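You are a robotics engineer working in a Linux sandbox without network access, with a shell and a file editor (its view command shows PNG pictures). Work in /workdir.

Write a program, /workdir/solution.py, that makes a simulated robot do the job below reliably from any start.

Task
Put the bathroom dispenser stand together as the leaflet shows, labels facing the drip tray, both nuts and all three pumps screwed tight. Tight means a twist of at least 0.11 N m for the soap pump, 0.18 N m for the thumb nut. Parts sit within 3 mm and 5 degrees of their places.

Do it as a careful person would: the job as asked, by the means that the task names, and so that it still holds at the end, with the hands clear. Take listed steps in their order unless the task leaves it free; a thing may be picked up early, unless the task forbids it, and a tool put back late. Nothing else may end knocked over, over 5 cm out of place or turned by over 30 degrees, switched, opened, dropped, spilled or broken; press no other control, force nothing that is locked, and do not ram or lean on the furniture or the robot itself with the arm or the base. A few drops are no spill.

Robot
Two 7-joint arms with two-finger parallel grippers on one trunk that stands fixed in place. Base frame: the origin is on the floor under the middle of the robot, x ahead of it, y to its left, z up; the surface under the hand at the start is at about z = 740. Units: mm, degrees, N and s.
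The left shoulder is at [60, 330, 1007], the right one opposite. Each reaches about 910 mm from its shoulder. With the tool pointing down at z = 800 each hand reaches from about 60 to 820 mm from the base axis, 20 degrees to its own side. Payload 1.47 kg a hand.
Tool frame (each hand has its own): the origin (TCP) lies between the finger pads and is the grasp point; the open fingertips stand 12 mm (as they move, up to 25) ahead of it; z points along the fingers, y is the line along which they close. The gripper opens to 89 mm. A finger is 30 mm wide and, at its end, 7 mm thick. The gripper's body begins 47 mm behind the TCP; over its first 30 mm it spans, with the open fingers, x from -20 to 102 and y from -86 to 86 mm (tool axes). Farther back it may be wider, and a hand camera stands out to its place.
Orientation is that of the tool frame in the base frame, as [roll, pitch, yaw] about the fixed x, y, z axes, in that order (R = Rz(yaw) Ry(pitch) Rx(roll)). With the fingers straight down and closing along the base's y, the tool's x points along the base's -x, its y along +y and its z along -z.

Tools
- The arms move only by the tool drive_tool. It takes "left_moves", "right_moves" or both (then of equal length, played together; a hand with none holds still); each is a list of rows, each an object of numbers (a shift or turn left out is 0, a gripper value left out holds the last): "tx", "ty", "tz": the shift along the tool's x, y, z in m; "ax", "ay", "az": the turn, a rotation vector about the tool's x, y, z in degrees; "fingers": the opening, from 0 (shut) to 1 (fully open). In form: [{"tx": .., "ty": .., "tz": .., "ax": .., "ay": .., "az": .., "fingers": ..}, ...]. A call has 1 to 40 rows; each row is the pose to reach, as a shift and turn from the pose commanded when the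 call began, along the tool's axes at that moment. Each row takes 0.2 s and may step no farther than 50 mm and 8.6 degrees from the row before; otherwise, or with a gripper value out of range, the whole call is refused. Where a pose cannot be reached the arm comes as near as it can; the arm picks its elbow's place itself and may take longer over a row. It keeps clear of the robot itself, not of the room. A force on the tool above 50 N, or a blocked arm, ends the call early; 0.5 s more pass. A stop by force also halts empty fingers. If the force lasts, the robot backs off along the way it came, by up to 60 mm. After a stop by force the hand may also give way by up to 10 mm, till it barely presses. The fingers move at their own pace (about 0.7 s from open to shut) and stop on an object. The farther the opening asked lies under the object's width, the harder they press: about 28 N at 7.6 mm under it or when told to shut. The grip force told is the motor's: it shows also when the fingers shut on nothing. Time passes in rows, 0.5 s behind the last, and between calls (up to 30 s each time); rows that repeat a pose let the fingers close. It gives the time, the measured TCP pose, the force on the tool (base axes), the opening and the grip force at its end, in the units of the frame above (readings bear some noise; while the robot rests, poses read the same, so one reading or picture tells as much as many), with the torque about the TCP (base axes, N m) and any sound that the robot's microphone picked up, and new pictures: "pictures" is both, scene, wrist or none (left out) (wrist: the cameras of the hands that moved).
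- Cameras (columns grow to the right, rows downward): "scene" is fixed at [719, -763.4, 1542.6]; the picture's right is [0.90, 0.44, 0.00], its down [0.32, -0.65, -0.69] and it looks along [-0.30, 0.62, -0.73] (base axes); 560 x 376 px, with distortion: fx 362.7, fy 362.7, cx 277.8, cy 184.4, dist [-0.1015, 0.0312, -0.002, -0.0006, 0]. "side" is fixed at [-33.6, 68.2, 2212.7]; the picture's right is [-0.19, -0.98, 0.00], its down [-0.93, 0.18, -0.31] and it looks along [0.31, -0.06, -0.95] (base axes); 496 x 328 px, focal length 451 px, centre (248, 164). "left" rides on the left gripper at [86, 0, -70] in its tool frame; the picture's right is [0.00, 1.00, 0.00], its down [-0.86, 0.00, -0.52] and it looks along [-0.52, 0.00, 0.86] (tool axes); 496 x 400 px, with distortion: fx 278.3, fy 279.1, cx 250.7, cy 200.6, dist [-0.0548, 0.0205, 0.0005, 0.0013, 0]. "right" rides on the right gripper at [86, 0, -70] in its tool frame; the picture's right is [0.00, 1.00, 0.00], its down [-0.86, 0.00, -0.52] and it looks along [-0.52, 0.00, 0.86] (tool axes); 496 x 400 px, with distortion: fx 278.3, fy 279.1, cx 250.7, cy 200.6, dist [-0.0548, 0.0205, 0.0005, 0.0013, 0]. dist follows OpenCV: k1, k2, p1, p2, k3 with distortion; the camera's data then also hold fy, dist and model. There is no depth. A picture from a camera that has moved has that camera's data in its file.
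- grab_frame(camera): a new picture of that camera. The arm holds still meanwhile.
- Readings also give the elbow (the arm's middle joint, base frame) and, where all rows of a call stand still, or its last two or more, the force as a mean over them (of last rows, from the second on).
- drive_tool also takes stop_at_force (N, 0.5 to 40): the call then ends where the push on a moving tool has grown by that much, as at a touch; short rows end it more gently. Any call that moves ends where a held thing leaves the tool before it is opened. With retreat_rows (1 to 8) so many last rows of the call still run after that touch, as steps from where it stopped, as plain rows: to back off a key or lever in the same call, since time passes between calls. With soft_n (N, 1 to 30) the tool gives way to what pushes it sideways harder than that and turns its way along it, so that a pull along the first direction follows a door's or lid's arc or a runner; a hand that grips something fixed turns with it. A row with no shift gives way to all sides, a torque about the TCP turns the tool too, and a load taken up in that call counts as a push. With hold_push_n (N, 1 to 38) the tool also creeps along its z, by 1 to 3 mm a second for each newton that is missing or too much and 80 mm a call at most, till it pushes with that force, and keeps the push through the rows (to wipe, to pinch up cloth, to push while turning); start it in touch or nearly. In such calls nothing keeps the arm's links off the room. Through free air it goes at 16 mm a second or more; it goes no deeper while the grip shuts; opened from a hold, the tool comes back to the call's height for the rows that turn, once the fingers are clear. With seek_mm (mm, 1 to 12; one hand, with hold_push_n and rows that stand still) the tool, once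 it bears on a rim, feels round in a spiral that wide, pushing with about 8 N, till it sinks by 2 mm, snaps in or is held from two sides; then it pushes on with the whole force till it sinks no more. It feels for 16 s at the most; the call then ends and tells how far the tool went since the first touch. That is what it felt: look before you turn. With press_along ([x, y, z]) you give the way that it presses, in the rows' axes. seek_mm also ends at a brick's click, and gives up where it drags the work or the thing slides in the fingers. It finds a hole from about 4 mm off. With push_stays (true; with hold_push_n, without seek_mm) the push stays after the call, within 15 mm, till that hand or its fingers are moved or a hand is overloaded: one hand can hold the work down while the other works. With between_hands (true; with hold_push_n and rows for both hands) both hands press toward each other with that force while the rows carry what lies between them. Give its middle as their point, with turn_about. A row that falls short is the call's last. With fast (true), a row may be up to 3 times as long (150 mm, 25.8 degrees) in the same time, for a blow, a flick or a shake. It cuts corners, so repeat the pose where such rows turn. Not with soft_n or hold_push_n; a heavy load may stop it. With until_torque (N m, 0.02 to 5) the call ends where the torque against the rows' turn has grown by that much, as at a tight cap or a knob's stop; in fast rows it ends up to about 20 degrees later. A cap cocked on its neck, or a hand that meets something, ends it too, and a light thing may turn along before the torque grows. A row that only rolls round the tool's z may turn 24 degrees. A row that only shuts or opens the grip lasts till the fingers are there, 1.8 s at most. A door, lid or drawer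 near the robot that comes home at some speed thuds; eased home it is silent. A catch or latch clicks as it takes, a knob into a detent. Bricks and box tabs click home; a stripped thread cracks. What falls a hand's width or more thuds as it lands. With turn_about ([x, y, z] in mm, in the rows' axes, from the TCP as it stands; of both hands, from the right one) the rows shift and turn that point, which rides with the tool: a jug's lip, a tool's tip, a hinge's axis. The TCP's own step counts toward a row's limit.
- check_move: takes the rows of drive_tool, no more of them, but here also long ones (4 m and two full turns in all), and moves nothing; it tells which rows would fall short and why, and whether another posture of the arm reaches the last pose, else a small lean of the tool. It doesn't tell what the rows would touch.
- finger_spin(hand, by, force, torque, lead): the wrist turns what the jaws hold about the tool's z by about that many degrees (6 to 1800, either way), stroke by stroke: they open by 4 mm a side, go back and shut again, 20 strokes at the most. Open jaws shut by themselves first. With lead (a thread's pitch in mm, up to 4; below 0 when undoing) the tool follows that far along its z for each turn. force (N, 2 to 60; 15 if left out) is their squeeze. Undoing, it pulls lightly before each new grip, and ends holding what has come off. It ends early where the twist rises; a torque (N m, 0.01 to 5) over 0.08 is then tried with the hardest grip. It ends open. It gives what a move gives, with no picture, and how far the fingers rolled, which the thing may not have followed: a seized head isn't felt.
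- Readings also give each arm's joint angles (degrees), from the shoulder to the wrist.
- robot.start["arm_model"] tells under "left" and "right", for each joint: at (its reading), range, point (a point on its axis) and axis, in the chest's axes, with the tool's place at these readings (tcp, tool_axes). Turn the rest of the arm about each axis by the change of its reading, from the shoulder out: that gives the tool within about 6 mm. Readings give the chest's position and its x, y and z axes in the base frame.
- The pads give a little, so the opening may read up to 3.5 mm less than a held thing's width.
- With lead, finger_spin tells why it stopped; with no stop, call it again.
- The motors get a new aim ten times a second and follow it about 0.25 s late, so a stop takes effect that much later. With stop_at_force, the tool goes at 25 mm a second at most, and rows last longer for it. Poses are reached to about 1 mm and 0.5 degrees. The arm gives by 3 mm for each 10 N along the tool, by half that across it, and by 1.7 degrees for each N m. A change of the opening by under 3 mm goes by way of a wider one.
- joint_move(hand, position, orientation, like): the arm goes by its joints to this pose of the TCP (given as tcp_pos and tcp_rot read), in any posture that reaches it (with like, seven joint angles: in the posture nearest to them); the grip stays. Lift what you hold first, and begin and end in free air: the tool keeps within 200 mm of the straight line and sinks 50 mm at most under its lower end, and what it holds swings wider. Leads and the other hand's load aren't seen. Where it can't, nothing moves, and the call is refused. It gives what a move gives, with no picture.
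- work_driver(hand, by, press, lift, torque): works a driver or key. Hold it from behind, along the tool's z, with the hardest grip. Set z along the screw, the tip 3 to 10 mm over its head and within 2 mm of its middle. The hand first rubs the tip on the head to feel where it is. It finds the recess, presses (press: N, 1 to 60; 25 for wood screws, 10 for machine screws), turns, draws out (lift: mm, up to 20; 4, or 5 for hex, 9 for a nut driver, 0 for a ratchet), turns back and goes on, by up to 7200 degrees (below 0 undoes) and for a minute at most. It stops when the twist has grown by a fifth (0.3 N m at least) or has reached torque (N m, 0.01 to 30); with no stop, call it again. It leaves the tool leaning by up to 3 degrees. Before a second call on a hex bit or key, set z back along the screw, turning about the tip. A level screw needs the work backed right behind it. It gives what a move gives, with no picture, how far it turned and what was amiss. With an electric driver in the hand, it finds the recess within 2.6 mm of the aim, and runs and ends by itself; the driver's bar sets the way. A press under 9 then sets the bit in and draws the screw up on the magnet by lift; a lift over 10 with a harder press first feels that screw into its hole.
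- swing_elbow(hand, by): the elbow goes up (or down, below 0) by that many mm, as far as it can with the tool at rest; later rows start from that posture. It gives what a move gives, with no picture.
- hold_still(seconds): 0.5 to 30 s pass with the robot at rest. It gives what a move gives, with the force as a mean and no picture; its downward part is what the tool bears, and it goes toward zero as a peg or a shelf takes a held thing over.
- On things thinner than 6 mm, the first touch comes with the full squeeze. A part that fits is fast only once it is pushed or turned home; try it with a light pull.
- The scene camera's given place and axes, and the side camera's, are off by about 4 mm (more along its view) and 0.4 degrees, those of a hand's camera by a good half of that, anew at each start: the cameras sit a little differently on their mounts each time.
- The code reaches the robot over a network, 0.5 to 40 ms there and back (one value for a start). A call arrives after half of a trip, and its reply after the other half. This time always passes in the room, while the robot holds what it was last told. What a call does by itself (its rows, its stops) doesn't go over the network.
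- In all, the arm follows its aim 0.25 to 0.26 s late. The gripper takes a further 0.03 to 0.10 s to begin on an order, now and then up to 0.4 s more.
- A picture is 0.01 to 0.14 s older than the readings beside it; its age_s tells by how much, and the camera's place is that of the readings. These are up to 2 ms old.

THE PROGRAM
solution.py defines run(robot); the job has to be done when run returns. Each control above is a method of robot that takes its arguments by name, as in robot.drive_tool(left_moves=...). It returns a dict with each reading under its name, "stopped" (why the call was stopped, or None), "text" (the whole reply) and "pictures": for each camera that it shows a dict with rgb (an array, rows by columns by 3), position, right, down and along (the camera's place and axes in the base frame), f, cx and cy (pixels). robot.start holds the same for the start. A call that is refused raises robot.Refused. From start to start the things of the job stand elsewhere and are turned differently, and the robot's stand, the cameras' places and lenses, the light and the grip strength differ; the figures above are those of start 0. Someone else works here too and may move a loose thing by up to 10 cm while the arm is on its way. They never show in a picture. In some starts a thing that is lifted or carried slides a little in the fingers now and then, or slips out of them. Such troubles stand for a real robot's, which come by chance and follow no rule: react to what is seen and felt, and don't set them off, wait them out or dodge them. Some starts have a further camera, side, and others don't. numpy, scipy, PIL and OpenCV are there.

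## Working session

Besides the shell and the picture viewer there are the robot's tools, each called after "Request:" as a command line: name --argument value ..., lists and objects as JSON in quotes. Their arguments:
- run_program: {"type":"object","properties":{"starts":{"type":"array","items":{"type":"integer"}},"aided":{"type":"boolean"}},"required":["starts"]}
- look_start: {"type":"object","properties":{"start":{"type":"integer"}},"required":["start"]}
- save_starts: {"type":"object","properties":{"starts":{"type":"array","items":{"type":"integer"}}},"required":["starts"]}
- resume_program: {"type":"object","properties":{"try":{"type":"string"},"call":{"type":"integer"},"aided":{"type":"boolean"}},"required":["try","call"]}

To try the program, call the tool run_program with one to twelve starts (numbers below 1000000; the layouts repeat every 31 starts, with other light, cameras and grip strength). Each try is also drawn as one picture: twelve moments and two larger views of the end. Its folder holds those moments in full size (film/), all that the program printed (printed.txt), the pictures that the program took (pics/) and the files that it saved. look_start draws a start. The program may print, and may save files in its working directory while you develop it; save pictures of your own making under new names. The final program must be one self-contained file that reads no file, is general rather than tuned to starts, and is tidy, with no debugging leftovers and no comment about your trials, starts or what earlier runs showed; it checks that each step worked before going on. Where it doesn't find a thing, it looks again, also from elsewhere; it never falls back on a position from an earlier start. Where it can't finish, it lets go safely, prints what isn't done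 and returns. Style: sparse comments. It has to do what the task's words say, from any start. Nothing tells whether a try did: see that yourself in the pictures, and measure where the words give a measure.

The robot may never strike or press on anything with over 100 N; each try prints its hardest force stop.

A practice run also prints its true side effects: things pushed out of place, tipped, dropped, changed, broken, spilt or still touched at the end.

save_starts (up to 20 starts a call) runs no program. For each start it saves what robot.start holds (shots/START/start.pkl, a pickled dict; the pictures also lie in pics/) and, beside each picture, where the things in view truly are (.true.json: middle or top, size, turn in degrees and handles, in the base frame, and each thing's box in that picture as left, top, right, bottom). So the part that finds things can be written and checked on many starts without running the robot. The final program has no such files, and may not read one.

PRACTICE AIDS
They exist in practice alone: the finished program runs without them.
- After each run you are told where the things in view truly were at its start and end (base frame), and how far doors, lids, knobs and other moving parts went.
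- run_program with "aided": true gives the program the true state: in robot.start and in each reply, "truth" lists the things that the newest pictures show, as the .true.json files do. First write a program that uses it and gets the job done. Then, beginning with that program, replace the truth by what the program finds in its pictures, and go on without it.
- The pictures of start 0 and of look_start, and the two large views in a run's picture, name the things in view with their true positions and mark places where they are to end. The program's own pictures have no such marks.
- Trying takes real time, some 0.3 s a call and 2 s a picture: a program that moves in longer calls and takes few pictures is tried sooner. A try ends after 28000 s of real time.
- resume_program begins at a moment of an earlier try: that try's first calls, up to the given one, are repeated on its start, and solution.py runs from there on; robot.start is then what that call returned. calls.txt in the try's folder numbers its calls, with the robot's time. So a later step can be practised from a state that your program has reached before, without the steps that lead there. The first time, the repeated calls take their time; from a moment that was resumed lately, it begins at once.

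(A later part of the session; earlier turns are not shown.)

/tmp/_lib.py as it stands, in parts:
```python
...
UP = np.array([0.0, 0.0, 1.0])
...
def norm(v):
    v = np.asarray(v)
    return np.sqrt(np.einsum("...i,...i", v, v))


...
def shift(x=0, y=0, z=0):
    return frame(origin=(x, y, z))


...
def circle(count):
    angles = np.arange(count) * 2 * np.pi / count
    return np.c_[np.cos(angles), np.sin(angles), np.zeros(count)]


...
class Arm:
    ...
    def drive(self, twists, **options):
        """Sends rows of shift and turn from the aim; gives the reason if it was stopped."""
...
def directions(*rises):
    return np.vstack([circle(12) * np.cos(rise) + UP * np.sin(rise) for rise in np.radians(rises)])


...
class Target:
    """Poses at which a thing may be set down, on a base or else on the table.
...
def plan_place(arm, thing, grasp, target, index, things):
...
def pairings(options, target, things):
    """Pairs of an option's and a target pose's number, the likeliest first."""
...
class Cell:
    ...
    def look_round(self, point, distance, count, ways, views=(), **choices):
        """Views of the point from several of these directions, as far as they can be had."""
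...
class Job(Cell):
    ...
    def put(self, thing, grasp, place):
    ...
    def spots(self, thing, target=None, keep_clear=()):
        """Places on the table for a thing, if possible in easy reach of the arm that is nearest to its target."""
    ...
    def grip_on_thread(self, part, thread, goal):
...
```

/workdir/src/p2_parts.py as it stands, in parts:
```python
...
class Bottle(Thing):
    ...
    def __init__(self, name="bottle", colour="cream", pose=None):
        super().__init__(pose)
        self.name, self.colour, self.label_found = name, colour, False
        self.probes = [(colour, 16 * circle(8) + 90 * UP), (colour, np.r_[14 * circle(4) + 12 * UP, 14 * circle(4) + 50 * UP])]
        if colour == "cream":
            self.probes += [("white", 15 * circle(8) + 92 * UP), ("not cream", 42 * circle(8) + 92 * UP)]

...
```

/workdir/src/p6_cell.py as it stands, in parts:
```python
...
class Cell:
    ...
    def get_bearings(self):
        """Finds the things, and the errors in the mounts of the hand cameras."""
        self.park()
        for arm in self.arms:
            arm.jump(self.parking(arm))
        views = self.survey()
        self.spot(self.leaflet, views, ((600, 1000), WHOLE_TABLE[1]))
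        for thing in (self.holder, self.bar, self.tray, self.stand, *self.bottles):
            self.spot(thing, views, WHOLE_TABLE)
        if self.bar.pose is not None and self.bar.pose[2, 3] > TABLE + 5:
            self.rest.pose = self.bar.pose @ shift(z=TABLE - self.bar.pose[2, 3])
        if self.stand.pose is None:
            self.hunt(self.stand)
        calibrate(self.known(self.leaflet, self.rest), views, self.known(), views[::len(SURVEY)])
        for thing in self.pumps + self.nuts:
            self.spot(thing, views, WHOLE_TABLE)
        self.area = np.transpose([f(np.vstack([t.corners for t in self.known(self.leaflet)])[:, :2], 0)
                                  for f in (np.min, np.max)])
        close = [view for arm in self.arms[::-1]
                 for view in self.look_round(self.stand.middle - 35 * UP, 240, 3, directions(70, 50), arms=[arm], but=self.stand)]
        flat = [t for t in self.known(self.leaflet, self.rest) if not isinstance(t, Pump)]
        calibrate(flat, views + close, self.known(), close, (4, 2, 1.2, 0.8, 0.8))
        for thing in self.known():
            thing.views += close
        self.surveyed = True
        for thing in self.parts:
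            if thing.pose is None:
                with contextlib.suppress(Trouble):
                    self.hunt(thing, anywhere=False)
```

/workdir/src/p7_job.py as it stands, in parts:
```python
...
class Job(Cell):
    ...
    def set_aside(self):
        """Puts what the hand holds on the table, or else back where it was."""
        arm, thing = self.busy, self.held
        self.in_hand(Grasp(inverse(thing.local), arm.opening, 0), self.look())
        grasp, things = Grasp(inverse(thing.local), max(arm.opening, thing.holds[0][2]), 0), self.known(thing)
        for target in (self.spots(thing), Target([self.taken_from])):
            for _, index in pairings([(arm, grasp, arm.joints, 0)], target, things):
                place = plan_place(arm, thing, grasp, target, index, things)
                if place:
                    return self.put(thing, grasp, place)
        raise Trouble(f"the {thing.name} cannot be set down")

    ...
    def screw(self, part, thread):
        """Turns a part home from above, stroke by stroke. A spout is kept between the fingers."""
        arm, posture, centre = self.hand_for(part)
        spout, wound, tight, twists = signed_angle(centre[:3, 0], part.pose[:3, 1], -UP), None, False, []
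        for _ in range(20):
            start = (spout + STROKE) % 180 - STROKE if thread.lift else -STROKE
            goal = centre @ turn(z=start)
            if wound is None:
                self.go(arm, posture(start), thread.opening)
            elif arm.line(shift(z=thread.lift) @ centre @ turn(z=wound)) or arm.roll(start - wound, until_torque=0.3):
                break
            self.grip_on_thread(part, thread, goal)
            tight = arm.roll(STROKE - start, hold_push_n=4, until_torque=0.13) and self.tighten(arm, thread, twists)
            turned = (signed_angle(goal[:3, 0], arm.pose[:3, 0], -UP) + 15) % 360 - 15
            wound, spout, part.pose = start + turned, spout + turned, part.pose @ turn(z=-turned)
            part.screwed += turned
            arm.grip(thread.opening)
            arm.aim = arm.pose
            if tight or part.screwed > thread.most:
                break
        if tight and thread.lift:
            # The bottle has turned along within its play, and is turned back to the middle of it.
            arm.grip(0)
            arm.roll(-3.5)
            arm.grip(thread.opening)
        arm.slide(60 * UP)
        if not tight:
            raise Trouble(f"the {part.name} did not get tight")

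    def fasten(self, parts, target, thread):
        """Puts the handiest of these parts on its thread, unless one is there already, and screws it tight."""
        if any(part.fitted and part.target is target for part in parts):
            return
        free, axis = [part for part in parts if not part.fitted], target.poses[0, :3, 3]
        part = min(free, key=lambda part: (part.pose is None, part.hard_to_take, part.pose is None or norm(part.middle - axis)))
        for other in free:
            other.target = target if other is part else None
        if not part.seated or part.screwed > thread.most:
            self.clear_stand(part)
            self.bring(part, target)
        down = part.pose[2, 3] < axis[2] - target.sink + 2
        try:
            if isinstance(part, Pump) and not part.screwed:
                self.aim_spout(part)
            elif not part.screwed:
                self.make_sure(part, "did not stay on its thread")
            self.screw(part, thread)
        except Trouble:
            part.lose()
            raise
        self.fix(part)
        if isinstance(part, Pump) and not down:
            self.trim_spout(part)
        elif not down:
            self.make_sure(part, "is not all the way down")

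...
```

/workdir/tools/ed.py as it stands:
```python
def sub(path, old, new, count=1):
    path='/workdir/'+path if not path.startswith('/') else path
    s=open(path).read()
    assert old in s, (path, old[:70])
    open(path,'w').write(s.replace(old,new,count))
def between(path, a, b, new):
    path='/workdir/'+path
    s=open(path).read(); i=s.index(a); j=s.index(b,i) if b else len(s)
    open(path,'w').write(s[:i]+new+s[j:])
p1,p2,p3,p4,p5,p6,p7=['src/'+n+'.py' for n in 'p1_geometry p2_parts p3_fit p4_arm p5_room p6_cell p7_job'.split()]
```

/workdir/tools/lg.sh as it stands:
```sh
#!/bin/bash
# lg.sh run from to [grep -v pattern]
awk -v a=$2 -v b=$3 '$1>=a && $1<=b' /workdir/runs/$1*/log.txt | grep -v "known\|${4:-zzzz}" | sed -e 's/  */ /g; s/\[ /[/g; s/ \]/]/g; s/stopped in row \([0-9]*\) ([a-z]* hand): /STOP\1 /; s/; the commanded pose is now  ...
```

```bash
cd /workdir; cat tools/catch2.py; python3 tools/catch2.py 2>&1 | tail -45 | cut -c1-200
```

```text
import sys,re,glob
rows=[]
for f in sorted(glob.glob('/workdir/runs/03*/log.txt')+glob.glob('/workdir/runs/04*/log.txt')):
    L=open(f).read().split('\n'); mode=None
    for l in L:
        l=re.sub(' +',' ',l); t=re.search(r'true \[[^]]*\] (\S+) (\S+)',l); y=re.search(r'yaw(\S+)',l)
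        if re.search(r'\d aim_spout',l): mode='aim'; row=''; n=l.split()[0]; last=''; R=''
        if '= aim_spout' in l and t: aimed=float(t[1]); est=float(y[1]); mode='screw'; row=R+last+' ||'
        if mode=='screw' and '= screw' in l: row+=f' cnt{(float(y[1])-est+180)%360-180:.0f}'
        if mode=='screw' and '= make_sure soap' in l and t:
            rows.append(((float(t[1])-aimed+180)%360-180,f.split('/')[-2][:3]+'_'+f.split('start')[1].split('/')[0],n,row)); mode=None
        if '!!' in l: mode=None
        m=re.search(r'drive\d+ \[([^]]*)\](.*)@\[([^]]*)\].*F\[([^]]*)\] T\[([^]]*)\] w(\S+)',l)
        if mode and m:
            tw=list(map(float,m[1].split())); z=float(m[3].split()[2])-887; F=[float(x) for x in m[4].split()]; T=float(m[5].split(',')[2])
            if 30<float(m[6])<34 and z<25:
                if mode=='aim':
                    if 'stopped' in l: last=f' t{z:.1f} F{F[2]:.1f}'
                    elif abs(tw[5])>1 and tw[5]!=-25: R=f'R{tw[5]:.0f}'; 
                    elif not any(tw) and z<5: g=z
                    if 'stopped' in l: last=f' dz{z-g:.1f} F{F[2]:.1f}'
                elif 'stopped' in l: row+=f' [{T*100:.0f}]'
                elif tw[5]==3.5: row+=f' {T*100:.0f}'
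for r in sorted(rows): print(*r)
0.0 032_168 355 R54 dz-0.1 F1.2 || [-4] 3 -3 17 19 18 18 40 cnt-19
0.0 032_172 406 R-63 dz-0.2 F0.3 || [-12] -2 2 26 18 cnt-10
0.0 032_172 486 R-57 dz0.0 F0.9 || [-15] 1 1 15 21 17 41 cnt-18
0.0 033_169 433 R-96 dz0.0 F0.5 || [-11] 2 -1 19 19 22 23 cnt-17
0.0 033_173 696 R32 dz0.0 F-0.1 || [0] 4 12 18 14 19 15 29 cnt-20
0.0 033_173 823 R145 dz0.1 F-0.1 || [-11] 2 3 19 15 19 22 31 cnt-20
0.0 033_177 448 R-82 dz0.0 F1.0 || [-13] -2 7 14 14 14 22 38 cnt-19
0.0 033_177 614 R-95 dz0.1 F-0.1 || [-14] -1 0 15 13 16 33 cnt-18
0.0 033_179 347 R-65 dz0.2 F1.0 || [-11] 3 1 19 18 18 22 38 cnt-19
0.0 033_182 442 R-33 dz0.0 F0.3 || [-6] 2 5 10 16 21 21 29 cnt-19
0.0 033_182 549 R113 dz0.1 F0.7 || [-11] 0 4 16 19 15 22 42 cnt-20
0.0 033_184 331 R90 dz0.3 F1.2 || [-16] 4 4 23 16 22 21 cnt-14
0.0 033_185 383 R82 dz0.2 F1.2 || [-8] -3 1 16 17 18 26 cnt-16
0.0 033_185 467 R-66 dz-0.4 F0.7 || [-18] 4 -4 19 21 24 cnt-15
0.0 033_192 365 R-78 dz0.1 F0.5 || [-16] 1 2 17 19 19 20 39 cnt-21
0.0 035_169 411 R43 dz-0.2 F-0.2 || [-10] 1 0 19 17 17 22 32 cnt-20
0.0 035_169 614 R-109 dz0.2 F-0.5 || [-9] 2 5 20 17 17 28 cnt-17
0.0 035_176 411 R55 dz0.3 F0.1 || [-10] 1 3 16 14 18 16 39 cnt-19
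0.0 035_178 411 R97 dz0.2 F0.8 || [-10] 0 6 18 19 21 25 cnt-17
0.0 035_181 431 R-46 dz-0.2 F0.4 || [-5] 1 4 22 18 24 20 cnt-16
0.0 035_181 513 R-22 dz0.2 F1.7 || [0] 16 13 22 15 17 21 42 cnt-19
0.0 035_181 602 R-48 dz-0.1 F-0.6 || [-8] -1 3 19 21 25 cnt-14
0.0 035_198 403 R-81 dz0.0 F0.7 || [-10] -1 5 17 10 23 20 cnt-17
0.0 035_198 597 R-54 dz-5.1 F-0.6 || [-13] 1 2 22 17 18 28 cnt-18
0.0 036_200 539 R-110 dz0.2 F-0.2 || [-13] 0 6 18 18 18 26 cnt-16
0.0 036_200 626 R-122 dz-5.0 F-0.1 || [-8] 1 3 22 18 17 19 38 cnt-19
0.0 036_202 486 R-95 dz0.2 F0.6 || [-7] -2 -2 15 14 16 19 38 cnt-19
0.0 036_202 587 R-20 dz-0.1 F0.6 || [-16] 2 4 16 13 15 14 33 cnt-19
0.0 036_204 541 R190 dz-0.1 F0.1 || [-10] -2 1 23 13 15 15 38 cnt-19
0.0 036_204 645 R144 dz0.2 F-0.1 || [-11] -2 3 16 12 12 18 37 cnt-20
0.0 036_205 411 R-141 dz-0.2 F0.1 || [-17] 2 4 17 24 20 cnt-14
0.0 036_205 502 R-51 dz-0.2 F1.1 || [-12] 1 8 16 22 24 cnt-13
0.0 036_205 611 R41 dz-0.3 F1.0 || [-6] -1 4 18 18 21 37 cnt-18
1.0 031_131 479 R-62 dz0.0 F0.6 || [-10] -1 -2 17 17 14 23 40 cnt-20
1.0 031_131 587 R-78 dz0.1 F-0.4 || [-12] -2 0 21 19 24 cnt-12
1.0 031_140 514 R13 dz0.1 F-0.3 || [-10] 6 5 15 19 18 13 27 33 cnt-23
1.0 033_169 530 R98 dz0.1 F0.7 || [-10] 3 -1 17 20 20 25 cnt-16
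1.0 033_177 529 R-106 dz0.1 F-0.9 || [-16] 3 4 16 17 18 13 37 cnt-19
1.0 033_184 444 R43 dz-0.2 F1.0 || [-10] 0 5 17 22 25 cnt-12
1.0 033_185 550 R143 dz0.1 F0.5 || [-16] -1 0 19 17 23 25 cnt-16
1.0 033_192 463 R21 dz0.2 F0.2 || [-16] 0 3 16 16 20 23 cnt-16
1.0 035_178 583 R-24 dz0.0 F0.8 || [-13] 0 7 19 20 20 24 cnt-13
1.0 035_198 490 R14 dz0.1 F0.6 || [-10] 1 2 19 14 14 13 40 cnt-19
2.0 035_176 543 R28 dz0.0 F0.1 || [-9] 0 0 14 19 14 30 cnt-16
3.0 032_155 599 R-95 dz-0.1 F-0.1 || [-12] 1 2 21 23 cnt-9
```

```bash
cd /workdir; grep -n "spout_error\|turn_loose\|trim_spout" runs/036_start200/log.txt | grep "= \|turn_loose" | cut -c1-190
```

```text
767: 428  754.9    = spout_error -136.75 soap pump [646.4 104.8 850.2] yaw127.2 tilt0.0 | true [646.0, 106.0, 851.0] 127.0 0 err[ 0.4 -1.2 -0.8]  
768: 428  754.9    turn_loose soap pump [646.4 104.8 850.2] yaw127.2 tilt0.0 | true [646.0, 106.0, 851.0] 127.0 0 err[ 0.4 -1.2 -0.8] -137.35
785: 442  779.8    = turn_loose  soap pump [630.  100.2 850.2] yaw-95.5 tilt0.0 | true [646.0, 106.0, 851.0] 127.0 0 err[-16.   -5.8  -0.8]  
797: 446  784.3    = spout_error 2.22 soap pump [628.6  99.4 850.8] yaw-93.9 tilt0.0 | true [627.0, 99.0, 851.0] -94.0 0 err[ 1.6  0.4 -0.2]  
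860: 495  852.9    = spout_error -14.06 soap pump [629.2 102.2 845.2] yaw-110.1 tilt0.0 | true [628.0, 102.0, 845.0] -110.0 0 err[1.2 0.2 0.2]  
868: 502  863.1   = trim_spout  soap pump [629.2 102.2 845.2] yaw-110.1 tilt0.0 | true [628.0, 102.0, 845.0] -110.0 0 err[1.2 0.2 0.2]  
946: 544  931.2    = spout_error -134.02 soap pump [636.7  35.7 851.2] yaw129.9 tilt0.0 | true [638.0, 36.0, 851.0] 130.0 0 err[-1.3 -0.3  0.2]  
947: 544  931.2    turn_loose soap pump [636.7  35.7 851.2] yaw129.9 tilt0.0 | true [638.0, 36.0, 851.0] 130.0 0 err[-1.3 -0.3  0.2] -134.62
963: 557  948.9    = turn_loose  soap pump [620.6  30.7 851.2] yaw-95.5 tilt0.0 | true [638.0, 36.0, 851.0] 130.0 0 err[-17.4  -5.3   0.2]  
975: 561  954.8    = spout_error 0.83 soap pump [620.7  30.7 851.3] yaw-95.3 tilt0.0 | true [620.0, 30.0, 851.0] -95.0 0 err[0.7 0.7 0.3]  
1030: 602 1014.6    = spout_error 1.52 soap pump [620.7  29.5 844.7] yaw-94.6 tilt0.0 | true [620.0, 30.0, 845.0] -95.0 0 err[ 0.7 -0.5 -0.3]  
1031: 602 1014.6   = trim_spout  soap pump [620.7  29.5 844.7] yaw-94.6 tilt0.0 | true [620.0, 30.0, 845.0] -95.0 0 err[ 0.7 -0.5 -0.3]  
1083: 630 1055.2    = spout_error -149.01 soap pump [632.1 -37.6 851.3] yaw114.9 tilt0.0 | true [633.0, -37.0, 851.0] 115.0 0 err[-0.9 -0.6  0.3]  
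1084: 630 1055.2    turn_loose soap pump [632.1 -37.6 851.3] yaw114.9 tilt0.0 | true [633.0, -37.0, 851.0] 115.0 0 err[-0.9 -0.6  0.3] -149.61
1103: 646 1075.7    = turn_loose  soap pump [614.7 -40.2 851.3] yaw-97.9 tilt0.0 | true [633.0, -37.0, 851.0] 115.0 0 err[-18.3  -3.2   0.3]  
1115: 650 1081.3    = spout_error -1.85 soap pump [614.9 -40.6 851.4] yaw-97.9 tilt0.0 | true [614.0, -40.0, 851.0] -97.0 0 err[ 0.9 -0.6  0.4]  
1179: 700 1150.7    = spout_error -0.94 soap pump [614.6 -39.2 845. ] yaw-97.0 tilt0.0 | true [613.0, -39.0, 845.0] -97.0 0 err[ 1.6 -0.2  0. ]  
1180: 700 1150.7   = trim_spout  soap pump [614.6 -39.2 845. ] yaw-97.0 tilt0.0 | true [613.0, -39.0, 845.0] -97.0 0 err[ 1.6 -0.2  0. ]  
```

```bash
cd /workdir; W=200 tools/lg.sh 036_start200 429 502 "look\|support\|best_fit\|evidence\| fit \|install\|in_seat" | sed 's/q\[[^]]*\]//' | head -90; W=200 tools/lg.sh 036_start200 545 557 "look\|support\|best_fit\|evidence\| fit \|install\|in_seat" | sed 's/q\[[^]]*\]//'
```

```text
 429 759.9 > r d20 [662.6 -36.3 -347.6 -11.1 13.2 -79.5] @[299.9 -559.5 1152.5]  F[-1.2 1.1 0.1] T[0.01, -0.04, 0.02] w0.0
 430 765.9 > l d26 [-36.4 570.9 213 0 0 -177.2] @[638.7 98.6 938.3]  F[0.1 0.7 0.4] T[-0.02, 0.03, 0.04] w45.7
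 431 768.2 > l d2 [0 0 46 0 0 0] {f6} @[638 99.5 892.1]  F[-0.2 0.4 -0.1] T[0.0, -0.01, 0.0] w45.7
 432 769.0 > l d1 [-0.8 -0.8 5.1 0 0 0] {f6} @[639.8 99.1 887.4]  F[0 -0.4 -0.3] T[0.04, -0.02, 0.02] w45.7
 433 770.0 > l d1 [0 0 0 0 0 0] @[639.7 99.2 887.4]  F[-0.7 0.4 0] T[-0.01, 0.0, -0.01] w32.1
 434 770.8 > l d1 [0 0 -5 0 0 0] @[639.3 99.3 888.7]  F[-0.8 0.7 -2.1] T[0.04, 0.04, -0.02] w32.1
 435 771.9 > l d3 [0 0 0 0 0 -25] @[639.8 100.1 892]  F[-0.8 0.3 0] T[-0.01, -0.03, 0.01] w32.1
 436 773.0 > l d3 [0 0 -8 0 0 0] {f6} @[639.6 98.8 900.3]  F[-0.6 0.2 0.7] T[-0.03, -0.02, -0.02] w32.1
 437 774.5 > l d5 [0 0 0 0 0 -112.4] @[640.1 99.3 899.6]  F[0.9 -0.4 0.1] T[0.02, -0.02, -0.03] w32.1
 437 774.5 lower 2.50 True
 438 775.2 > l d1 [-1.1 -0.1 1.9 0 0 0] {f6} @[638.8 100.6 898.3]  F[0 -0.1 0.6] T[0.01, 0.0, 0.0] w32.1
 439 775.9 > l d1 [0.3 1 1 0 0 0] {f6} @[638.9 98.9 897.5]  F[0.4 -0.5 -0.4] T[-0.01, 0.02, 0.02] w32.1
 440 777.1 > l d7 [0 0 24.5 0 0 0] {f6} @[638.6 98.8 888.4]  F[-1.6 0.3 -3.2] T[0.06, 0.09, -0.04] w32.1 STOP4  changed by as much as was asked; the commanded pose now lies on t
 440 777.1 = lower True 
 441 778.7 > l d1 [0 0 0 0 0 0] @[638.7 98.8 888.6]  F[-0.5 -0.8 0.2] T[0.01, 0.02, 0.0] w46.0
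 442 779.8 > l d3 [-0.1 -0.1 -60 0 0 0] @[639 99.1 950.2]  F[-0.1 0 -0.1] T[-0.02, 0.0, -0.04] w46.0
 442 779.8 = turn_loose soap pump [630 100.2 850.2] yaw-95.5 | true [646.0, 106.0, 851.0] 127.0 0 err[-16 -5.8 -0.8] 
 442 779.8 spout_error soap pump [630 100.2 850.2] yaw-95.5 | true [646.0, 106.0, 851.0] 127.0 0 err[-16 -5.8 -0.8] did not stay on its thread
 443 781.1 > l d3 [-30.6 2.5 -43.5 0.1 4.2 -5.7] @[608.1 100.2 993.7]  F[-0.4 -0.3 -0.8] T[0.02, 0.01, 0.01] w0.0
 445 784.3 > l d13 [31.4 -7.4 -1.9 -9.2 -15.7 -89.9] @[640.4 106.4 999.8]  F[0 -1.2 0.1] T[-0.01, -0.03, 0.01] w0.0
 446 784.3 make_sure soap pump [630 100.2 850.2] yaw-95.5 | true [627.0, 99.0, 851.0] -94.0 0 err[3 1.2 -0.8] did not stay on its thread
 446 784.3 settle_upright 0.38 soap pump [628.6 99.4 850.8] yaw-93.9 | true [627.0, 99.0, 851.0] -94.0 0 err[1.6 0.4 -0.2]
 446 784.3 = make_sure soap pump [628.6 99.4 850.8] yaw-93.9 | true [627.0, 99.0, 851.0] -94.0 0 err[1.6 0.4 -0.2] 
 446 784.3 = spout_error 2.22 soap pump [628.6 99.4 850.8] yaw-93.9 | true [627.0, 99.0, 851.0] -94.0 0 err[1.6 0.4 -0.2] 
 446 784.3 = aim_spout soap pump [628.6 99.4 850.8] yaw-93.9 | true [627.0, 99.0, 851.0] -94.0 0 err[1.6 0.4 -0.2] 
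 446 784.3 screw soap pump [628.6 99.4 850.8] yaw-93.9 | true [627.0, 99.0, 851.0] -94.0 0 err[1.6 0.4 -0.2]
 447 788.2 > l d14 [8.6 -1.4 59 13 12.1 93.2] @[639.3 100 939.9]  F[-1.3 -0.7 0] T[-0.01, -0.02, 0.02] w46.1
 448 790.5 > l d2 [0 0 46 0 0 0] {f6} @[639.1 98.2 893.4]  F[0.4 0.2 0.4] T[0.05, 0.01, -0.01] w46.1
 449 791.3 > l d1 [-1.5 -0.5 6.4 0 0 0] {f6} @[637.6 98.7 887]  F[0.8 -0.2 0.4] T[0.02, -0.03, -0.02] w46.1
 450 792.4 > l d1 [0 0 0 0 0 0] @[636.6 99.4 886.7]  F[0.2 -1.2 -0.4] T[-0.02, 0.0, 0.0] w32.0
 451 794.6 > l d7 [0 0 0 0 0 162.9] {'hp': 4, 'ut': 0.13} @[638.1 99.2 885.5]  F[0.1 -0.3 3.8] T[0.06, 0.03, 0.02] w32.0
 452 795.5 > l d1 [0 0 0 0 0 0] @[636.9 99 882.6]  F[-0.5 -0.3 0.2] T[0.02, -0.01, 0.02] w46.2
 453 796.6 > l d3 [-0.6 -0.6 -50.4 -0.3 -0.1 0] @[637.4 98.3 932.7]  F[0.2 0.1 -0.3] T[-0.01, 0.04, -0.02] w46.2
 454 798.7 > l d8 [0 0 0 0 0 -180] {'ut': 0.3} @[637.7 99.2 932.3]  F[-0.2 0 1.2] T[-0.04, 0.05, 0.03] w46.2
 455 800.9 > l d2 [0 0 42 0 0 0] {f6} @[638.2 99.1 891.3]  F[-0.1 -0.1 -0.1] T[0.02, -0.05, 0.0] w46.2
 456 801.6 > l d1 [-0.6 0.1 4.3 0 0 0] {f6} @[637.2 98.2 886.3]  F[-0.3 0.4 -0.9] T[-0.01, 0.01, -0.01] w46.2
 457 802.9 > l d1 [0 0 0 0 0 0] @[637.2 98.4 886.3]  F[0 0.2 -0.2] T[0.02, -0.03, 0.03] w31.9
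 458 805.3 > l d8 [0 0 0 0 0 180] {'hp': 4, 'ut': 0.13} @[637.8 98.6 885]  F[0.8 0.3 3.1] T[-0.08, 0.04, -0.02] w31.9
 459 806.2 > l d1 [0 0 0 0 0 0] @[637.4 98.5 882.4]  F[0.1 -0.6 0.2] T[0.01, -0.03, -0.03] w46.1
 460 807.3 > l d3 [-0.5 0.6 -50.6 0.4 0.2 0.5] @[637 98.6 933.4]  F[-0.2 -0.4 -0.6] T[-0.01, -0.01, 0.0] w46.1
 461 809.4 > l d8 [0 0 0 0 0 -180] {'ut': 0.3} @[637.9 99.7 933.7]  F[0.2 -1 1] T[-0.02, 0.04, -0.01] w46.1
 462 811.5 > l d2 [0 0 42 0 0 0] {f6} @[636.4 99.5 891.6]  F[-0.1 -0.2 0] T[-0.02, -0.02, 0.02] w46.1
 463 812.3 > l d1 [1.1 0.9 4.6 0 0 0] {f6} @[638.7 98.3 886.7]  F[0.5 0 0.4] T[-0.01, 0.01, 0.01] w46.1
 464 813.0 > l d1 [-0.6 -0.5 -0.2 0 0 0] {f6} @[638.5 98.4 886.4]  F[-0.6 0 0.1] T[0.01, -0.05, -0.03] w46.1
 465 814.4 > l d1 [0 0 0 0 0 0] @[637.8 98.9 886.3]  F[0.6 -1 -0.7] T[0.0, 0.02, -0.01] w32.2
 466 816.7 > l d8 [0 0 0 0 0 179.8] {'hp': 4, 'ut': 0.13} @[638 98.9 884.9]  F[-2 -0.4 3.8] T[0.07, 0.09, -0.01] w32.2
 467 818.0 > l d1 [0 0 0 0 0 0] @[638 99 884.9]  F[0.5 0.2 -0.1] T[-0.03, 0.02, 0.01] w46.1
 468 819.1 > l d2 [0.6 -0.1 -48.1 0 -0.3 -0.1] @[636.9 98.8 930.8]  F[0.7 0.2 0.3] T[0.03, -0.03, 0.02] w46.1
 469 821.2 > l d8 [0 0 0 0 0 -180] {'ut': 0.3} @[637.7 99.6 930.7]  F[-0.5 -0.1 0.8] T[0.03, -0.03, 0.03] w46.1
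 470 823.4 > l d2 [0 0 42 0 0 0] {f6} @[638 98.3 888.8]  F[0.4 -0.8 0.4] T[0.02, 0.02, 0.0] w46.1
 471 824.3 > l d1 [0 0 0 0 0 0] @[637.9 98.4 888.9]  F[0.9 0.4 -0.9] T[-0.03, 0.02, 0.01] w32.1
 472 826.6 > l d8 [0 0 0 0 0 179.7] {'hp': 4, 'ut': 0.13} @[637.7 98.2 887.2]  F[-1.4 2 3] T[0.06, 0.04, -0.02] w32.1
 473 827.5 > l d1 [0 0 0 0 0 0] @[637.7 98.2 885]  F[-0.2 -0.5 -0.6] T[-0.01, 0.01, 0.03] w45.8
 474 828.5 > l d2 [0 0.5 -48 -0.1 -0.1 0.5] @[637.2 98.4 933.5]  F[0.2 -0.5 0.3] T[0.02, 0.0, 0.01] w45.8
 475 830.5 > l d8 [0 0 0 0 0 -180] {'ut': 0.3} @[637.6 98.8 933.2]  F[0.3 0 -0.2] T[-0.01, 0.03, 0.0] w45.8
 476 832.7 > l d2 [0 0 42 0 0 0] {f6} @[636.6 98.9 890.3]  F[0.6 0 0.3] T[-0.01, -0.01, 0.0] w45.8
 477 833.4 > l d1 [1 0.3 3.3 0 0 0] {f6} @[639.3 98.6 888.3]  F[0.9 0.5 -0.2] T[0.0, 0.03, 0.0] w45.8
 478 834.1 > l d1 [-1.2 -0.5 1.1 0 0 0] {f6} @[637.5 98.9 886.8]  F[-0.6 0 0] T[-0.01, 0.06, 0.0] w45.8
 479 835.5 > l d1 [0 0 0 0 0 0] @[637.4 98.9 886.8]  F[0 -0.7 -0.8] T[0.01, -0.01, 0.03] w32.2
 480 836.6 > l d8 [0 0 0 0 0 179.9] {'hp': 4, 'ut': 0.13} @[637.8 99.1 886.4]  F[0.3 0.3 0] T[0.03, -0.08, -0.11] w31.9 STOP3 the torque grew by the amount asked
 480 836.6 tighten
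 481 837.7 > l d3 [0 0 0 0 0 3.5] @[637.4 98.8 886.4]  F[-0.6 -1.2 1.1] T[0.02, 0.08, 0.01] w31.9
 482 838.8 > l d3 [0 0 0 0 0 3.5] @[637.6 98.8 886.4]  F[0.9 0.3 -0.8] T[-0.02, -0.08, 0.03] w31.9
 483 839.9 > l d3 [0 0 0 0 0 3.5] @[637.7 98.9 886.4]  F[0 0.9 -0.6] T[0.0, -0.04, 0.17] w31.9
 484 841.0 > l d3 [0 0 0 0 0 3.5] @[637.8 98.9 886.4]  F[0.1 -0.1 0.5] T[0.01, 0.0, 0.16] w31.9
 485 842.1 > l d3 [0 0 0 0 0 3.5] @[637.8 98.9 886.3]  F[-0.8 -1 0.4] T[-0.02, 0.0, 0.23] w31.9
 486 843.2 > l d3 [0 0 0 0 0 3.5] @[637.8 98.9 886.3]  F[0.3 -0.8 1] T[0.0, 0.01, 0.22] w31.9
 486 843.2 = tighten True 
 487 844.1 > l d1 [0 0 0 0 0 0] @[637.8 98.9 886.3]  F[0 -0.7 0.3] T[0.0, -0.03, 0.01] w45.3
 488 845.5 > l d1 [0 0 0 0 0 0] @[637.8 98.9 886.3]  F[-0.1 0 1.5] T[-0.01, 0.02, -0.01] w31.7
 489 846.2 > l d1 [0 0 0 0 0 -3.5] @[637.8 99 886.3]  F[0.4 0 0.1] T[-0.01, -0.04, -0.03] w31.7
 490 847.1 > l d1 [0 0 0 0 0 0] @[637.8 98.9 886.4]  F[0.4 0.4 -0.3] T[0.0, 0.01, -0.01] w45.5
 491 848.4 > l d3 [0.4 0 -60 0 0 0] @[638.3 99.1 947.2]  F[-0.4 0.3 0.2] T[-0.01, 0.0, -0.03] w45.5
 491 848.4 = screw soap pump [630.3 104.2 850.8] yaw-125.9 | true [627.0, 99.0, 851.0] -94.0 0 err[3.3 5.2 -0.2] 
 491 848.4 trim_spout soap pump [630.3 104.2 845.4] yaw-125.9 | true [627.0, 99.0, 851.0] -94.0 0 err[3.3 5.2 -5.6]
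 491 848.4 spout_error soap pump [630.3 104.2 845.4] yaw-125.9 | true [627.0, 99.0, 851.0] -94.0 0 err[3.3 5.2 -5.6] is not all the way down
 492 849.7 > l d3 [-30.9 1.7 -41.1 0.1 3.7 -2.9] @[609.3 115.4 984.7]  F[-0.3 0 0.2] T[-0.04, -0.04, -0.03] w0.0
 494 852.9 > l d13 [31.4 -7.4 -1.9 -9.2 -15.7 -89.9] @[641.1 105.6 991.5]  F[0.3 0.8 0.5] T[-0.02, 0.03, -0.02] w0.0
 495 852.9 make_sure soap pump [630.3 104.2 845.4] yaw-125.9 | true [628.0, 102.0, 845.0] -110.0 0 err[2.3 2.2 0.4] is not all the way down
 495 852.9 settle_upright 0.38 soap pump [629.2 102.2 845.2] yaw-110.1 | true [628.0, 102.0, 845.0] -110.0 0 err[1.2 0.2 0.2]
 495 852.9 = make_sure soap pump [629.2 102.2 845.2] yaw-110.1 | true [628.0, 102.0, 845.0] -110.0 0 err[1.2 0.2 0.2] 
 495 852.9 = spout_error -14.06 soap pump [629.2 102.2 845.2] yaw-110.1 | true [628.0, 102.0, 845.0] -110.0 0 err[1.2 0.2 0.2] 
 496 856.3 > l d12 [7.9 0 54.2 11.1 13.2 79.6] @[637.9 100 937.2]  F[0.1 -0.4 1] T[0.01, -0.01, 0.02] w46.4
 497 858.6 > l d2 [0 0 46 0 0 0] {f6} @[637.3 98.7 891.7]  F[0.3 0.4 0.1] T[0.01, 0.02, 0.02] w46.4
 498 859.3 > l d1 [0.3 -0.4 4.7 0 0 0] {f6} @[638.4 99.3 886.6]  F[-0.1 -0.3 -0.2] T[-0.01, -0.01, 0.01] w46.4
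 499 860.4 > l d1 [0 0 0 0 0 0] @[638.4 99.2 886.7]  F[-1 0.3 0] T[0.03, -0.01, 0.01] w31.9
 500 861.1 > l d1 [0 0 0 0 0 -2.5] @[638.6 99.3 886.7]  F[0.5 -0.6 0.5] T[0.03, -0.04, -0.02] w31.9
 501 862.0 > l d1 [0 0 0 0 0 0] @[637.9 98.7 886.9]  F[0.7 0.3 -0.4] T[0.04, 0.0, -0.02] w46.0
 502 863.1 > l d3 [0 0 -60 0 0 0] @[639.1 98.1 947]  F[-0.6 0.2 -0.2] T[0.0, 0.01, -0.03] w46.0
 502 863.1 = trim_spout soap pump [629.2 102.2 845.2] yaw-110.1 | true [628.0, 102.0, 845.0] -110.0 0 err[1.2 0.2 0.2] 
 545 935.5 > r d16 [10 0.3 59.5 15.2 10.6 109.3] @[630.5 27.9 937.3]  F[0.5 0.3 -0.4] T[0.01, 0.0, 0.06] w46.1
 546 937.9 > r d2 [0 0 46 0 0 0] {f6} @[630.9 28.7 890.7]  F[-0.1 0.3 -0.1] T[0.01, 0.02, 0.0] w46.1
 547 938.6 > r d1 [-0.2 -1.6 3.7 0 0 0] {f6} @[629.1 29.1 886.9]  F[-0.3 0.6 -0.6] T[-0.02, 0.0, 0.01] w46.1
 548 939.5 > r d1 [0 0 0 0 0 0] @[629.7 29.8 886.6]  F[-0.3 -0.3 -0.2] T[-0.02, -0.01, -0.01] w31.8
 549 940.2 > r d1 [0 0 -5 0 0 0] @[629.3 29.4 888.3]  F[2.3 -1.4 -5.2] T[0.02, -0.05, 0.0] w31.8
 550 941.3 > r d3 [0 0 0 0 0 -25] @[628.6 30.1 892.2]  F[0.1 0.2 0.2] T[-0.05, 0.01, -0.01] w31.8
 551 942.4 > r d3 [0 0 -8 0 0 0] {f6} @[629.3 29.9 900.7]  F[-0.2 0 -0.2] T[-0.05, -0.01, 0.05] w31.8
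 552 943.9 > r d5 [0 0 0 0 0 -109.6] @[629.3 29.8 900.3]  F[1.2 -0.3 -0.5] T[0.0, -0.01, 0.03] w31.8
 552 943.9 lower 2.50 True
 553 944.6 > r d1 [-1.3 -1 3.3 0 0 0] {f6} @[630.5 28.5 897.1]  F[-0.1 -0.3 -0.7] T[-0.04, -0.01, 0.0] w31.8
 554 945.3 > r d1 [0.6 0.8 0.1 0 0 0] {f6} @[629.6 29.4 896.9]  F[0.6 1.2 -0.2] T[0.0, 0.02, 0.01] w31.8
 555 946.9 > r d6 [0 0 23.9 0 0 0] {f6} @[630.2 29.7 886.8]  F[-0.9 -0.1 -0.2] T[0.02, 0.0, -0.01] w31.8 STOP5  changed by as much as was asked; the commanded pose now lies o
 555 946.9 = lower True 
 556 947.8 > r d1 [0 0 0 0 0 0] @[629.4 29 886.5]  F[-0.1 0.1 -0.2] T[0.0, -0.01, 0.03] w46.1
 557 948.9 > r d3 [0 0.1 -60 0 0 0] @[629.2 29.7 944.8]  F[-0.5 -0.8 -0.2] T[-0.01, -0.04, 0.01] w46.1
 557 948.9 = turn_loose soap pump [620.6 30.7 851.2] yaw-95.5 | true [638.0, 36.0, 851.0] 130.0 0 err[-17.4 -5.3 0.2] 
 557 948.9 spout_error soap pump [620.6 30.7 851.2] yaw-95.5 | true [638.0, 36.0, 851.0] 130.0 0 err[-17.4 -5.3 0.2] did not stay on its thread
```

```bash
cd /workdir; cat > /tmp/e.py <<'E'
exec(open('/workdir/tools/ed.py').read())
sub(p7,'''        """Puts what the hand holds on the table, or else back where it was."""''','''        """Puts what the hand holds on the table or back where it was, from higher up if the fingers are in the way."""''')
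sub(p7,'''        for target in (self.spots(thing), Target([self.taken_from])):
            for _, index in pairings([(arm, grasp, arm.joints, 0)], target, things):
                place = plan_place(arm, thing, grasp, target, index, things)
                if place:
                    return self.put(thing, grasp, place)
''','''        for rise, spots in itertools.product((0, 7, 14), (self.spots(thing), Target([self.taken_from]))):
            target = Target(shift(z=rise) @ spots.poses, costs=spots.costs)
            for _, index in pairings([(arm, grasp, arm.joints, 0)], target, things):
                place = plan_place(arm, thing, grasp, target, index, things)
                if place:
                    return self.put(thing, grasp, place._replace(target=spots))
''')
sub(p7,'''            self.grip_on_thread(part, thread, goal)
            tight =''','''            self.grip_on_thread(part, thread, goal)
            if not part.screwed:
                arm.drive([np.zeros(6)] * 3, hold_push_n=5)
            tight =''')
E
python3 /tmp/e.py; awk 'length>125{print FILENAME": "FNR": "length}' src/p[0-9]*.py; cat tools/bd.sh tools/bs.sh; grep -n "slipped\|BUG\|!!" runs/036_start202/log.txt | head
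```

```text
src/p2_parts.py: 38: 127
src/p6_cell.py: 251: 130
src/p7_job.py: 466: 128
#!/bin/bash
cd /workdir; cat src/p[0-9]*.py src/x_debug.py > solution.py; python3 -m py_compile solution.py
#!/bin/bash
# bs.sh STOP_AT CAP tray bottle bar nut pump
cd /workdir; (cat src/p[0-9]*.py src/x_debug.py; echo "STOP_AT,CAP,DROP='$1',$2,dict(Tray=$3,Bottle=$4,Bar=$5,Nut=$6,Pump=$7)"; cat src/x_stress.py) > solution.py; python3 -m py_compile solution.py
89:  43  113.0     !! take the soap pump slipped out
90:  43  113.0    !! bring the soap pump slipped out
91:  43  113.0   !! bring the soap pump slipped out
92:  43  113.0  !! install the soap pump slipped out
235: 111  230.0    !! put the conditioner slipped out
236: 111  230.0   !! bring the conditioner slipped out
237: 111  230.0  !! install the conditioner slipped out
370: 182  357.6    !! put the conditioner slipped out
371: 182  357.6   !! bring the conditioner slipped out
372: 182  357.6  !! install the conditioner slipped out
```

```bash
cd /workdir; cat > /tmp/e.py <<'E'
exec(open('/workdir/tools/ed.py').read())
sub(p2,'''        self.probes = [(colour, 16 * circle(8) + 90 * UP), (colour, np.r_[14 * circle(4) + 12 * UP, 14 * circle(4) + 50 * UP])]
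''','''        self.probes = [(colour, 16 * circle(8) + 90 * UP), (colour, np.vstack([14 * circle(4) + z * UP for z in (12, 50)]))]
''')
sub(p6,'''        close = [view for arm in self.arms[::-1]
                 for view in self.look_round(self.stand.middle - 35 * UP, 240, 3, directions(70, 50), arms=[arm], but=self.stand)]
''','''        close = [view for arm in self.arms[::-1] for view in self.look_round(
            self.stand.middle - 35 * UP, 240, 3, directions(70, 50), arms=[arm], but=self.stand)]
''')
sub(p7,'''        part = min(free, key=lambda part: (part.pose is None, part.hard_to_take, part.pose is None or norm(part.middle - axis)))
''','''        part = min(free, key=lambda p: (p.pose is None, p.hard_to_take, p.pose is None or norm(p.middle - axis)))
''')
E
python3 /tmp/e.py; awk 'length>125{print FILENAME": "FNR": "length}' src/p[0-9]*.py; tools/bd.sh; export OMP_NUM_THREADS=1 OPENBLAS_NUM_THREADS=1; python3 tools/mock.py 1 2>&1 | tail -3
```

```text
1 cpu33 t936 c445 p85 drag[-140,100]0l10x3 drag[0,20]0r10x67 tray:l0 sham:l0 cond:l0 wash:l0 bar:l0 nut:r0* nut:l0 nut:l0 pump:l16>90 pump:l6>75 pump:r30>60
```

Request:
run_program --starts '[201,218,219,225,214]' --aided true

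```text
start 201: the program ran to its end; ended at 1056 s after 617 calls; force stops 0; side effects: none; picture: runs/037_start201/film.png
truly, at the start (base frame, mm): dispenser stand middle [532.0, 90.0, 803.0], turned -91.0 degrees; shampoo bottle middle [464.0, 305.0, 798.0], turned 29.0 degrees; conditioner bottle middle [369.0, 350.0, 798.0], turned -142.0 degrees; body wash bottle middle [391.0, 486.0, 798.0], turned 92.0 degrees; lock bar middle [644.0, 394.0, 757.0], turned -109.0 degrees; drip tray middle [390.0, -118.0, 748.0], turned -76.0 degrees; soap pump middle [374.0, 3.0, 758.0], turned 109.0 degrees; soap pump middle [367.0, -36.0, 770.0], turned 21.0 degrees; soap pump middle [656.0, -217.0, 752.0], turned -4.0 degrees; thumb nut middle [639.0, 73.0, 749.0], turned 15.0 degrees; thumb nut middle [656.0, -75.0, 749.0], turned -105.0 degrees; pump holder middle [582.0, -210.0, 779.0], turned -90.0 degrees
truly, at the end (base frame, mm): dispenser stand middle [532.0, 90.0, 803.0], turned -91.0 degrees; shampoo bottle middle [555.0, 159.0, 810.0], turned -91.0 degrees; conditioner bottle middle [555.0, 90.0, 810.0], turned -91.0 degrees; body wash bottle middle [552.0, 19.0, 810.0], turned -91.0 degrees; lock bar middle [554.0, 90.0, 851.0], turned -91.0 degrees; drip tray middle [501.0, 91.0, 760.0], turned -91.0 degrees; soap pump middle [545.0, 159.0, 845.0], turned -91.0 degrees; soap pump middle [544.0, 91.0, 845.0], turned -91.0 degrees; soap pump middle [542.0, 19.0, 845.0], turned -91.0 degrees; thumb nut middle [557.0, 216.0, 863.0], turned -10.0 degrees; thumb nut middle [552.0, -36.0, 863.0], turned -101.0 degrees
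g0:88 i35:32 i57:43 i83:32 i106:33 i125:27 f143:137 f228:134 f310:234 f437:148 f522:122 t1056 cpu144 mem606

start 218: the program ran to its end; ended at 1110 s after 691 calls; force stops 0; side effects: none; picture: runs/037_start218/film.png
truly, at the start (base frame, mm): dispenser stand middle [722.0, 34.0, 803.0], turned 163.0 degrees; shampoo bottle middle [584.0, 392.0, 798.0], turned -153.0 degrees; conditioner bottle middle [699.0, 199.0, 798.0], turned -147.0 degrees; body wash bottle middle [550.0, 490.0, 798.0], turned 172.0 degrees; lock bar middle [758.0, 431.0, 757.0], turned -112.0 degrees; drip tray middle [536.0, -177.0, 748.0], turned -91.0 degrees; soap pump middle [505.0, -120.0, 754.0], turned -63.0 degrees; soap pump middle [653.0, -71.0, 758.0], turned 36.0 degrees; soap pump middle [501.0, -267.0, 752.0], turned 26.0 degrees; thumb nut middle [658.0, -197.0, 749.0], turned 9.0 degrees; thumb nut middle [466.0, -163.0, 749.0], turned -171.0 degrees; pump holder middle [732.0, -210.0, 779.0], turned -90.0 degrees
truly, at the end (base frame, mm): dispenser stand middle [568.0, 64.0, 803.0], turned 131.0 degrees; shampoo bottle middle [598.0, -4.0, 810.0], turned 131.0 degrees; conditioner bottle middle [552.0, 49.0, 810.0], turned 132.0 degrees; body wash bottle middle [506.0, 102.0, 810.0], turned 131.0 degrees; lock bar middle [552.0, 50.0, 851.0], turned -49.0 degrees; drip tray middle [592.0, 83.0, 760.0], turned -49.0 degrees; soap pump middle [559.0, 56.0, 845.0], turned 131.0 degrees; soap pump middle [606.0, 3.0, 845.0], turned 133.0 degrees; soap pump middle [513.0, 109.0, 845.0], turned 132.0 degrees; thumb nut middle [635.0, -45.0, 863.0], turned -5.0 degrees; thumb nut middle [469.0, 144.0, 863.0], turned 146.0 degrees
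g0:84 d31:73 i69:31 i91:43 i119:35 i146:34 i170:32 f195:144 f282:152 f375:172 f486:129 f569:160 t1110 cpu127 mem576

start 219: the program ran to its end; ended at 1156 s after 747 calls; force stops 0; side effects: none; picture: runs/037_start219/film.png
truly, at the start (base frame, mm): dispenser stand middle [609.0, -46.0, 803.0], turned -93.0 degrees; shampoo bottle middle [398.0, 188.0, 798.0], turned 101.0 degrees; conditioner bottle middle [668.0, 229.0, 798.0], turned -105.0 degrees; body wash bottle middle [352.0, 274.0, 798.0], turned -5.0 degrees; lock bar middle [519.0, 255.0, 757.0], turned -70.0 degrees; drip tray middle [426.0, -419.0, 748.0], turned 13.0 degrees; soap pump middle [595.0, -267.0, 759.0], turned -120.0 degrees; soap pump middle [288.0, -275.0, 758.0], turned 69.0 degrees; soap pump middle [560.0, -423.0, 762.0], turned -53.0 degrees; thumb nut middle [388.0, -91.0, 749.0], turned 1.0 degrees; thumb nut middle [736.0, -118.0, 749.0], turned -138.0 degrees; pump holder middle [603.0, -401.0, 779.0], turned -100.0 degrees; bar rest middle [519.0, 255.0, 747.0], turned -70.0 degrees
truly, at the end (base frame, mm): dispenser stand middle [609.0, -46.0, 803.0], turned -93.0 degrees; shampoo bottle middle [634.0, 22.0, 810.0], turned -93.0 degrees; conditioner bottle middle [631.0, -47.0, 810.0], turned -93.0 degrees; body wash bottle middle [627.0, -118.0, 810.0], turned -93.0 degrees; lock bar middle [631.0, -48.0, 851.0], turned -93.0 degrees; drip tray middle [578.0, -44.0, 760.0], turned 87.0 degrees; soap pump middle [624.0, 23.0, 845.0], turned -92.0 degrees; soap pump middle [617.0, -117.0, 845.0], turned -93.0 degrees; soap pump middle [620.0, -47.0, 845.0], turned -92.0 degrees; thumb nut middle [625.0, -173.0, 863.0], turned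 -81.0 degrees; thumb nut middle [636.0, 79.0, 863.0], turned -160.0 degrees
g0:86 i34:36 i58:44 i83:31 i105:42 i128:38 f155:198 f283:148 f377:154 f477:182 f609:182 t1156 cpu110 mem572

start 225: the program ran to its end; ended at 1069 s after 662 calls; force stops 0; side effects: none; picture: runs/037_start225/film.png
truly, at the start (base frame, mm): dispenser stand middle [711.0, -13.0, 803.0], turned 158.0 degrees; shampoo bottle middle [499.0, -19.0, 798.0], turned -172.0 degrees; conditioner bottle middle [453.0, 270.0, 798.0], turned -130.0 degrees; body wash bottle middle [427.0, 170.0, 798.0], turned 58.0 degrees; lock bar middle [631.0, 347.0, 757.0], turned -85.0 degrees; drip tray middle [459.0, -296.0, 748.0], turned -171.0 degrees; soap pump middle [425.0, -267.0, 765.0], turned -117.0 degrees; soap pump middle [760.0, -230.0, 758.0], turned -44.0 degrees; soap pump middle [639.0, -382.0, 787.0], turned 168.0 degrees; thumb nut middle [623.0, 166.0, 749.0], turned 158.0 degrees; thumb nut middle [412.0, -21.0, 749.0], turned 165.0 degrees; pump holder middle [639.0, -253.0, 779.0], turned -98.0 degrees; bar rest middle [631.0, 347.0, 747.0], turned -85.0 degrees
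truly, at the end (base frame, mm): dispenser stand middle [559.0, 2.0, 803.0], turned 156.0 degrees; shampoo bottle middle [614.0, -46.0, 810.0], turned 156.0 degrees; conditioner bottle middle [550.0, -19.0, 810.0], turned 156.0 degrees; body wash bottle middle [486.0, 10.0, 810.0], turned 156.0 degrees; lock bar middle [551.0, -18.0, 851.0], turned 156.0 degrees; drip tray middle [572.0, 30.0, 760.0], turned 156.0 degrees; soap pump middle [554.0, -10.0, 845.0], turned 155.0 degrees; soap pump middle [618.0, -36.0, 845.0], turned 155.0 degrees; soap pump middle [490.0, 20.0, 845.0], turned 155.0 degrees; thumb nut middle [665.0, -70.0, 863.0], turned 112.0 degrees; thumb nut middle [435.0, 33.0, 863.0], turned 149.0 degrees
g0:89 d33:87 i74:38 i98:41 i125:28 i145:28 i162:31 f183:157 f283:156 f381:135 f471:131 f560:132 t1069 cpu111 mem568

start 214: the program ran to its end; ended at 1047 s after 601 calls; force stops 0; side effects: none; picture: runs/037_start214/film.png
truly, at the start (base frame, mm): dispenser stand middle [638.0, 4.0, 803.0], turned -89.0 degrees; shampoo bottle middle [484.0, 16.0, 798.0], turned -93.0 degrees; conditioner bottle middle [473.0, 333.0, 798.0], turned -25.0 degrees; body wash bottle middle [793.0, 97.0, 798.0], turned -65.0 degrees; lock bar middle [574.0, 323.0, 757.0], turned -104.0 degrees; drip tray middle [421.0, -298.0, 748.0], turned -90.0 degrees; soap pump middle [516.0, -145.0, 758.0], turned -170.0 degrees; soap pump middle [501.0, -254.0, 758.0], turned -46.0 degrees; soap pump middle [648.0, -214.0, 758.0], turned 58.0 degrees; thumb nut middle [746.0, 21.0, 749.0], turned -73.0 degrees; thumb nut middle [502.0, -346.0, 749.0], turned 43.0 degrees; bar rest middle [574.0, 323.0, 747.0], turned -104.0 degrees
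truly, at the end (base frame, mm): dispenser stand middle [638.0, 4.0, 803.0], turned -89.0 degrees; shampoo bottle middle [659.0, 74.0, 810.0], turned -89.0 degrees; conditioner bottle middle [660.0, 5.0, 810.0], turned -90.0 degrees; body wash bottle middle [662.0, -65.0, 810.0], turned -89.0 degrees; lock bar middle [660.0, 5.0, 851.0], turned -89.0 degrees; drip tray middle [607.0, 4.0, 760.0], turned -89.0 degrees; soap pump middle [649.0, 74.0, 845.0], turned -88.0 degrees; soap pump middle [651.0, -65.0, 845.0], turned -89.0 degrees; soap pump middle [650.0, 4.0, 845.0], turned -89.0 degrees; thumb nut middle [658.0, 130.0, 863.0], turned -126.0 degrees; thumb nut middle [662.0, -122.0, 863.0], turned 80.0 degrees
g0:89 i34:31 i53:36 i73:33 i95:32 i115:28 f133:203 f238:134 f316:158 f415:160 f518:118 t1048 cpu114 mem576
```

```bash
cd /workdir; cat src/p[0-9]*.py > solution.py; python3 -m py_compile solution.py; cp solution.py old/solution_038.py; wc -l solution.py; grep -n "open(\|pickle\|truth\|print(" solution.py; python3 -m pyflakes solution.py 2>&1 | head; df -h /workdir | tail -1
```

```text
2389 solution.py
2384:            print(trouble)
2389:        print("Not in place:", ", ".join(missing))
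python3.13: No module named pyflakes
/dev/vda        252G  2.4G   79G   3% /
```

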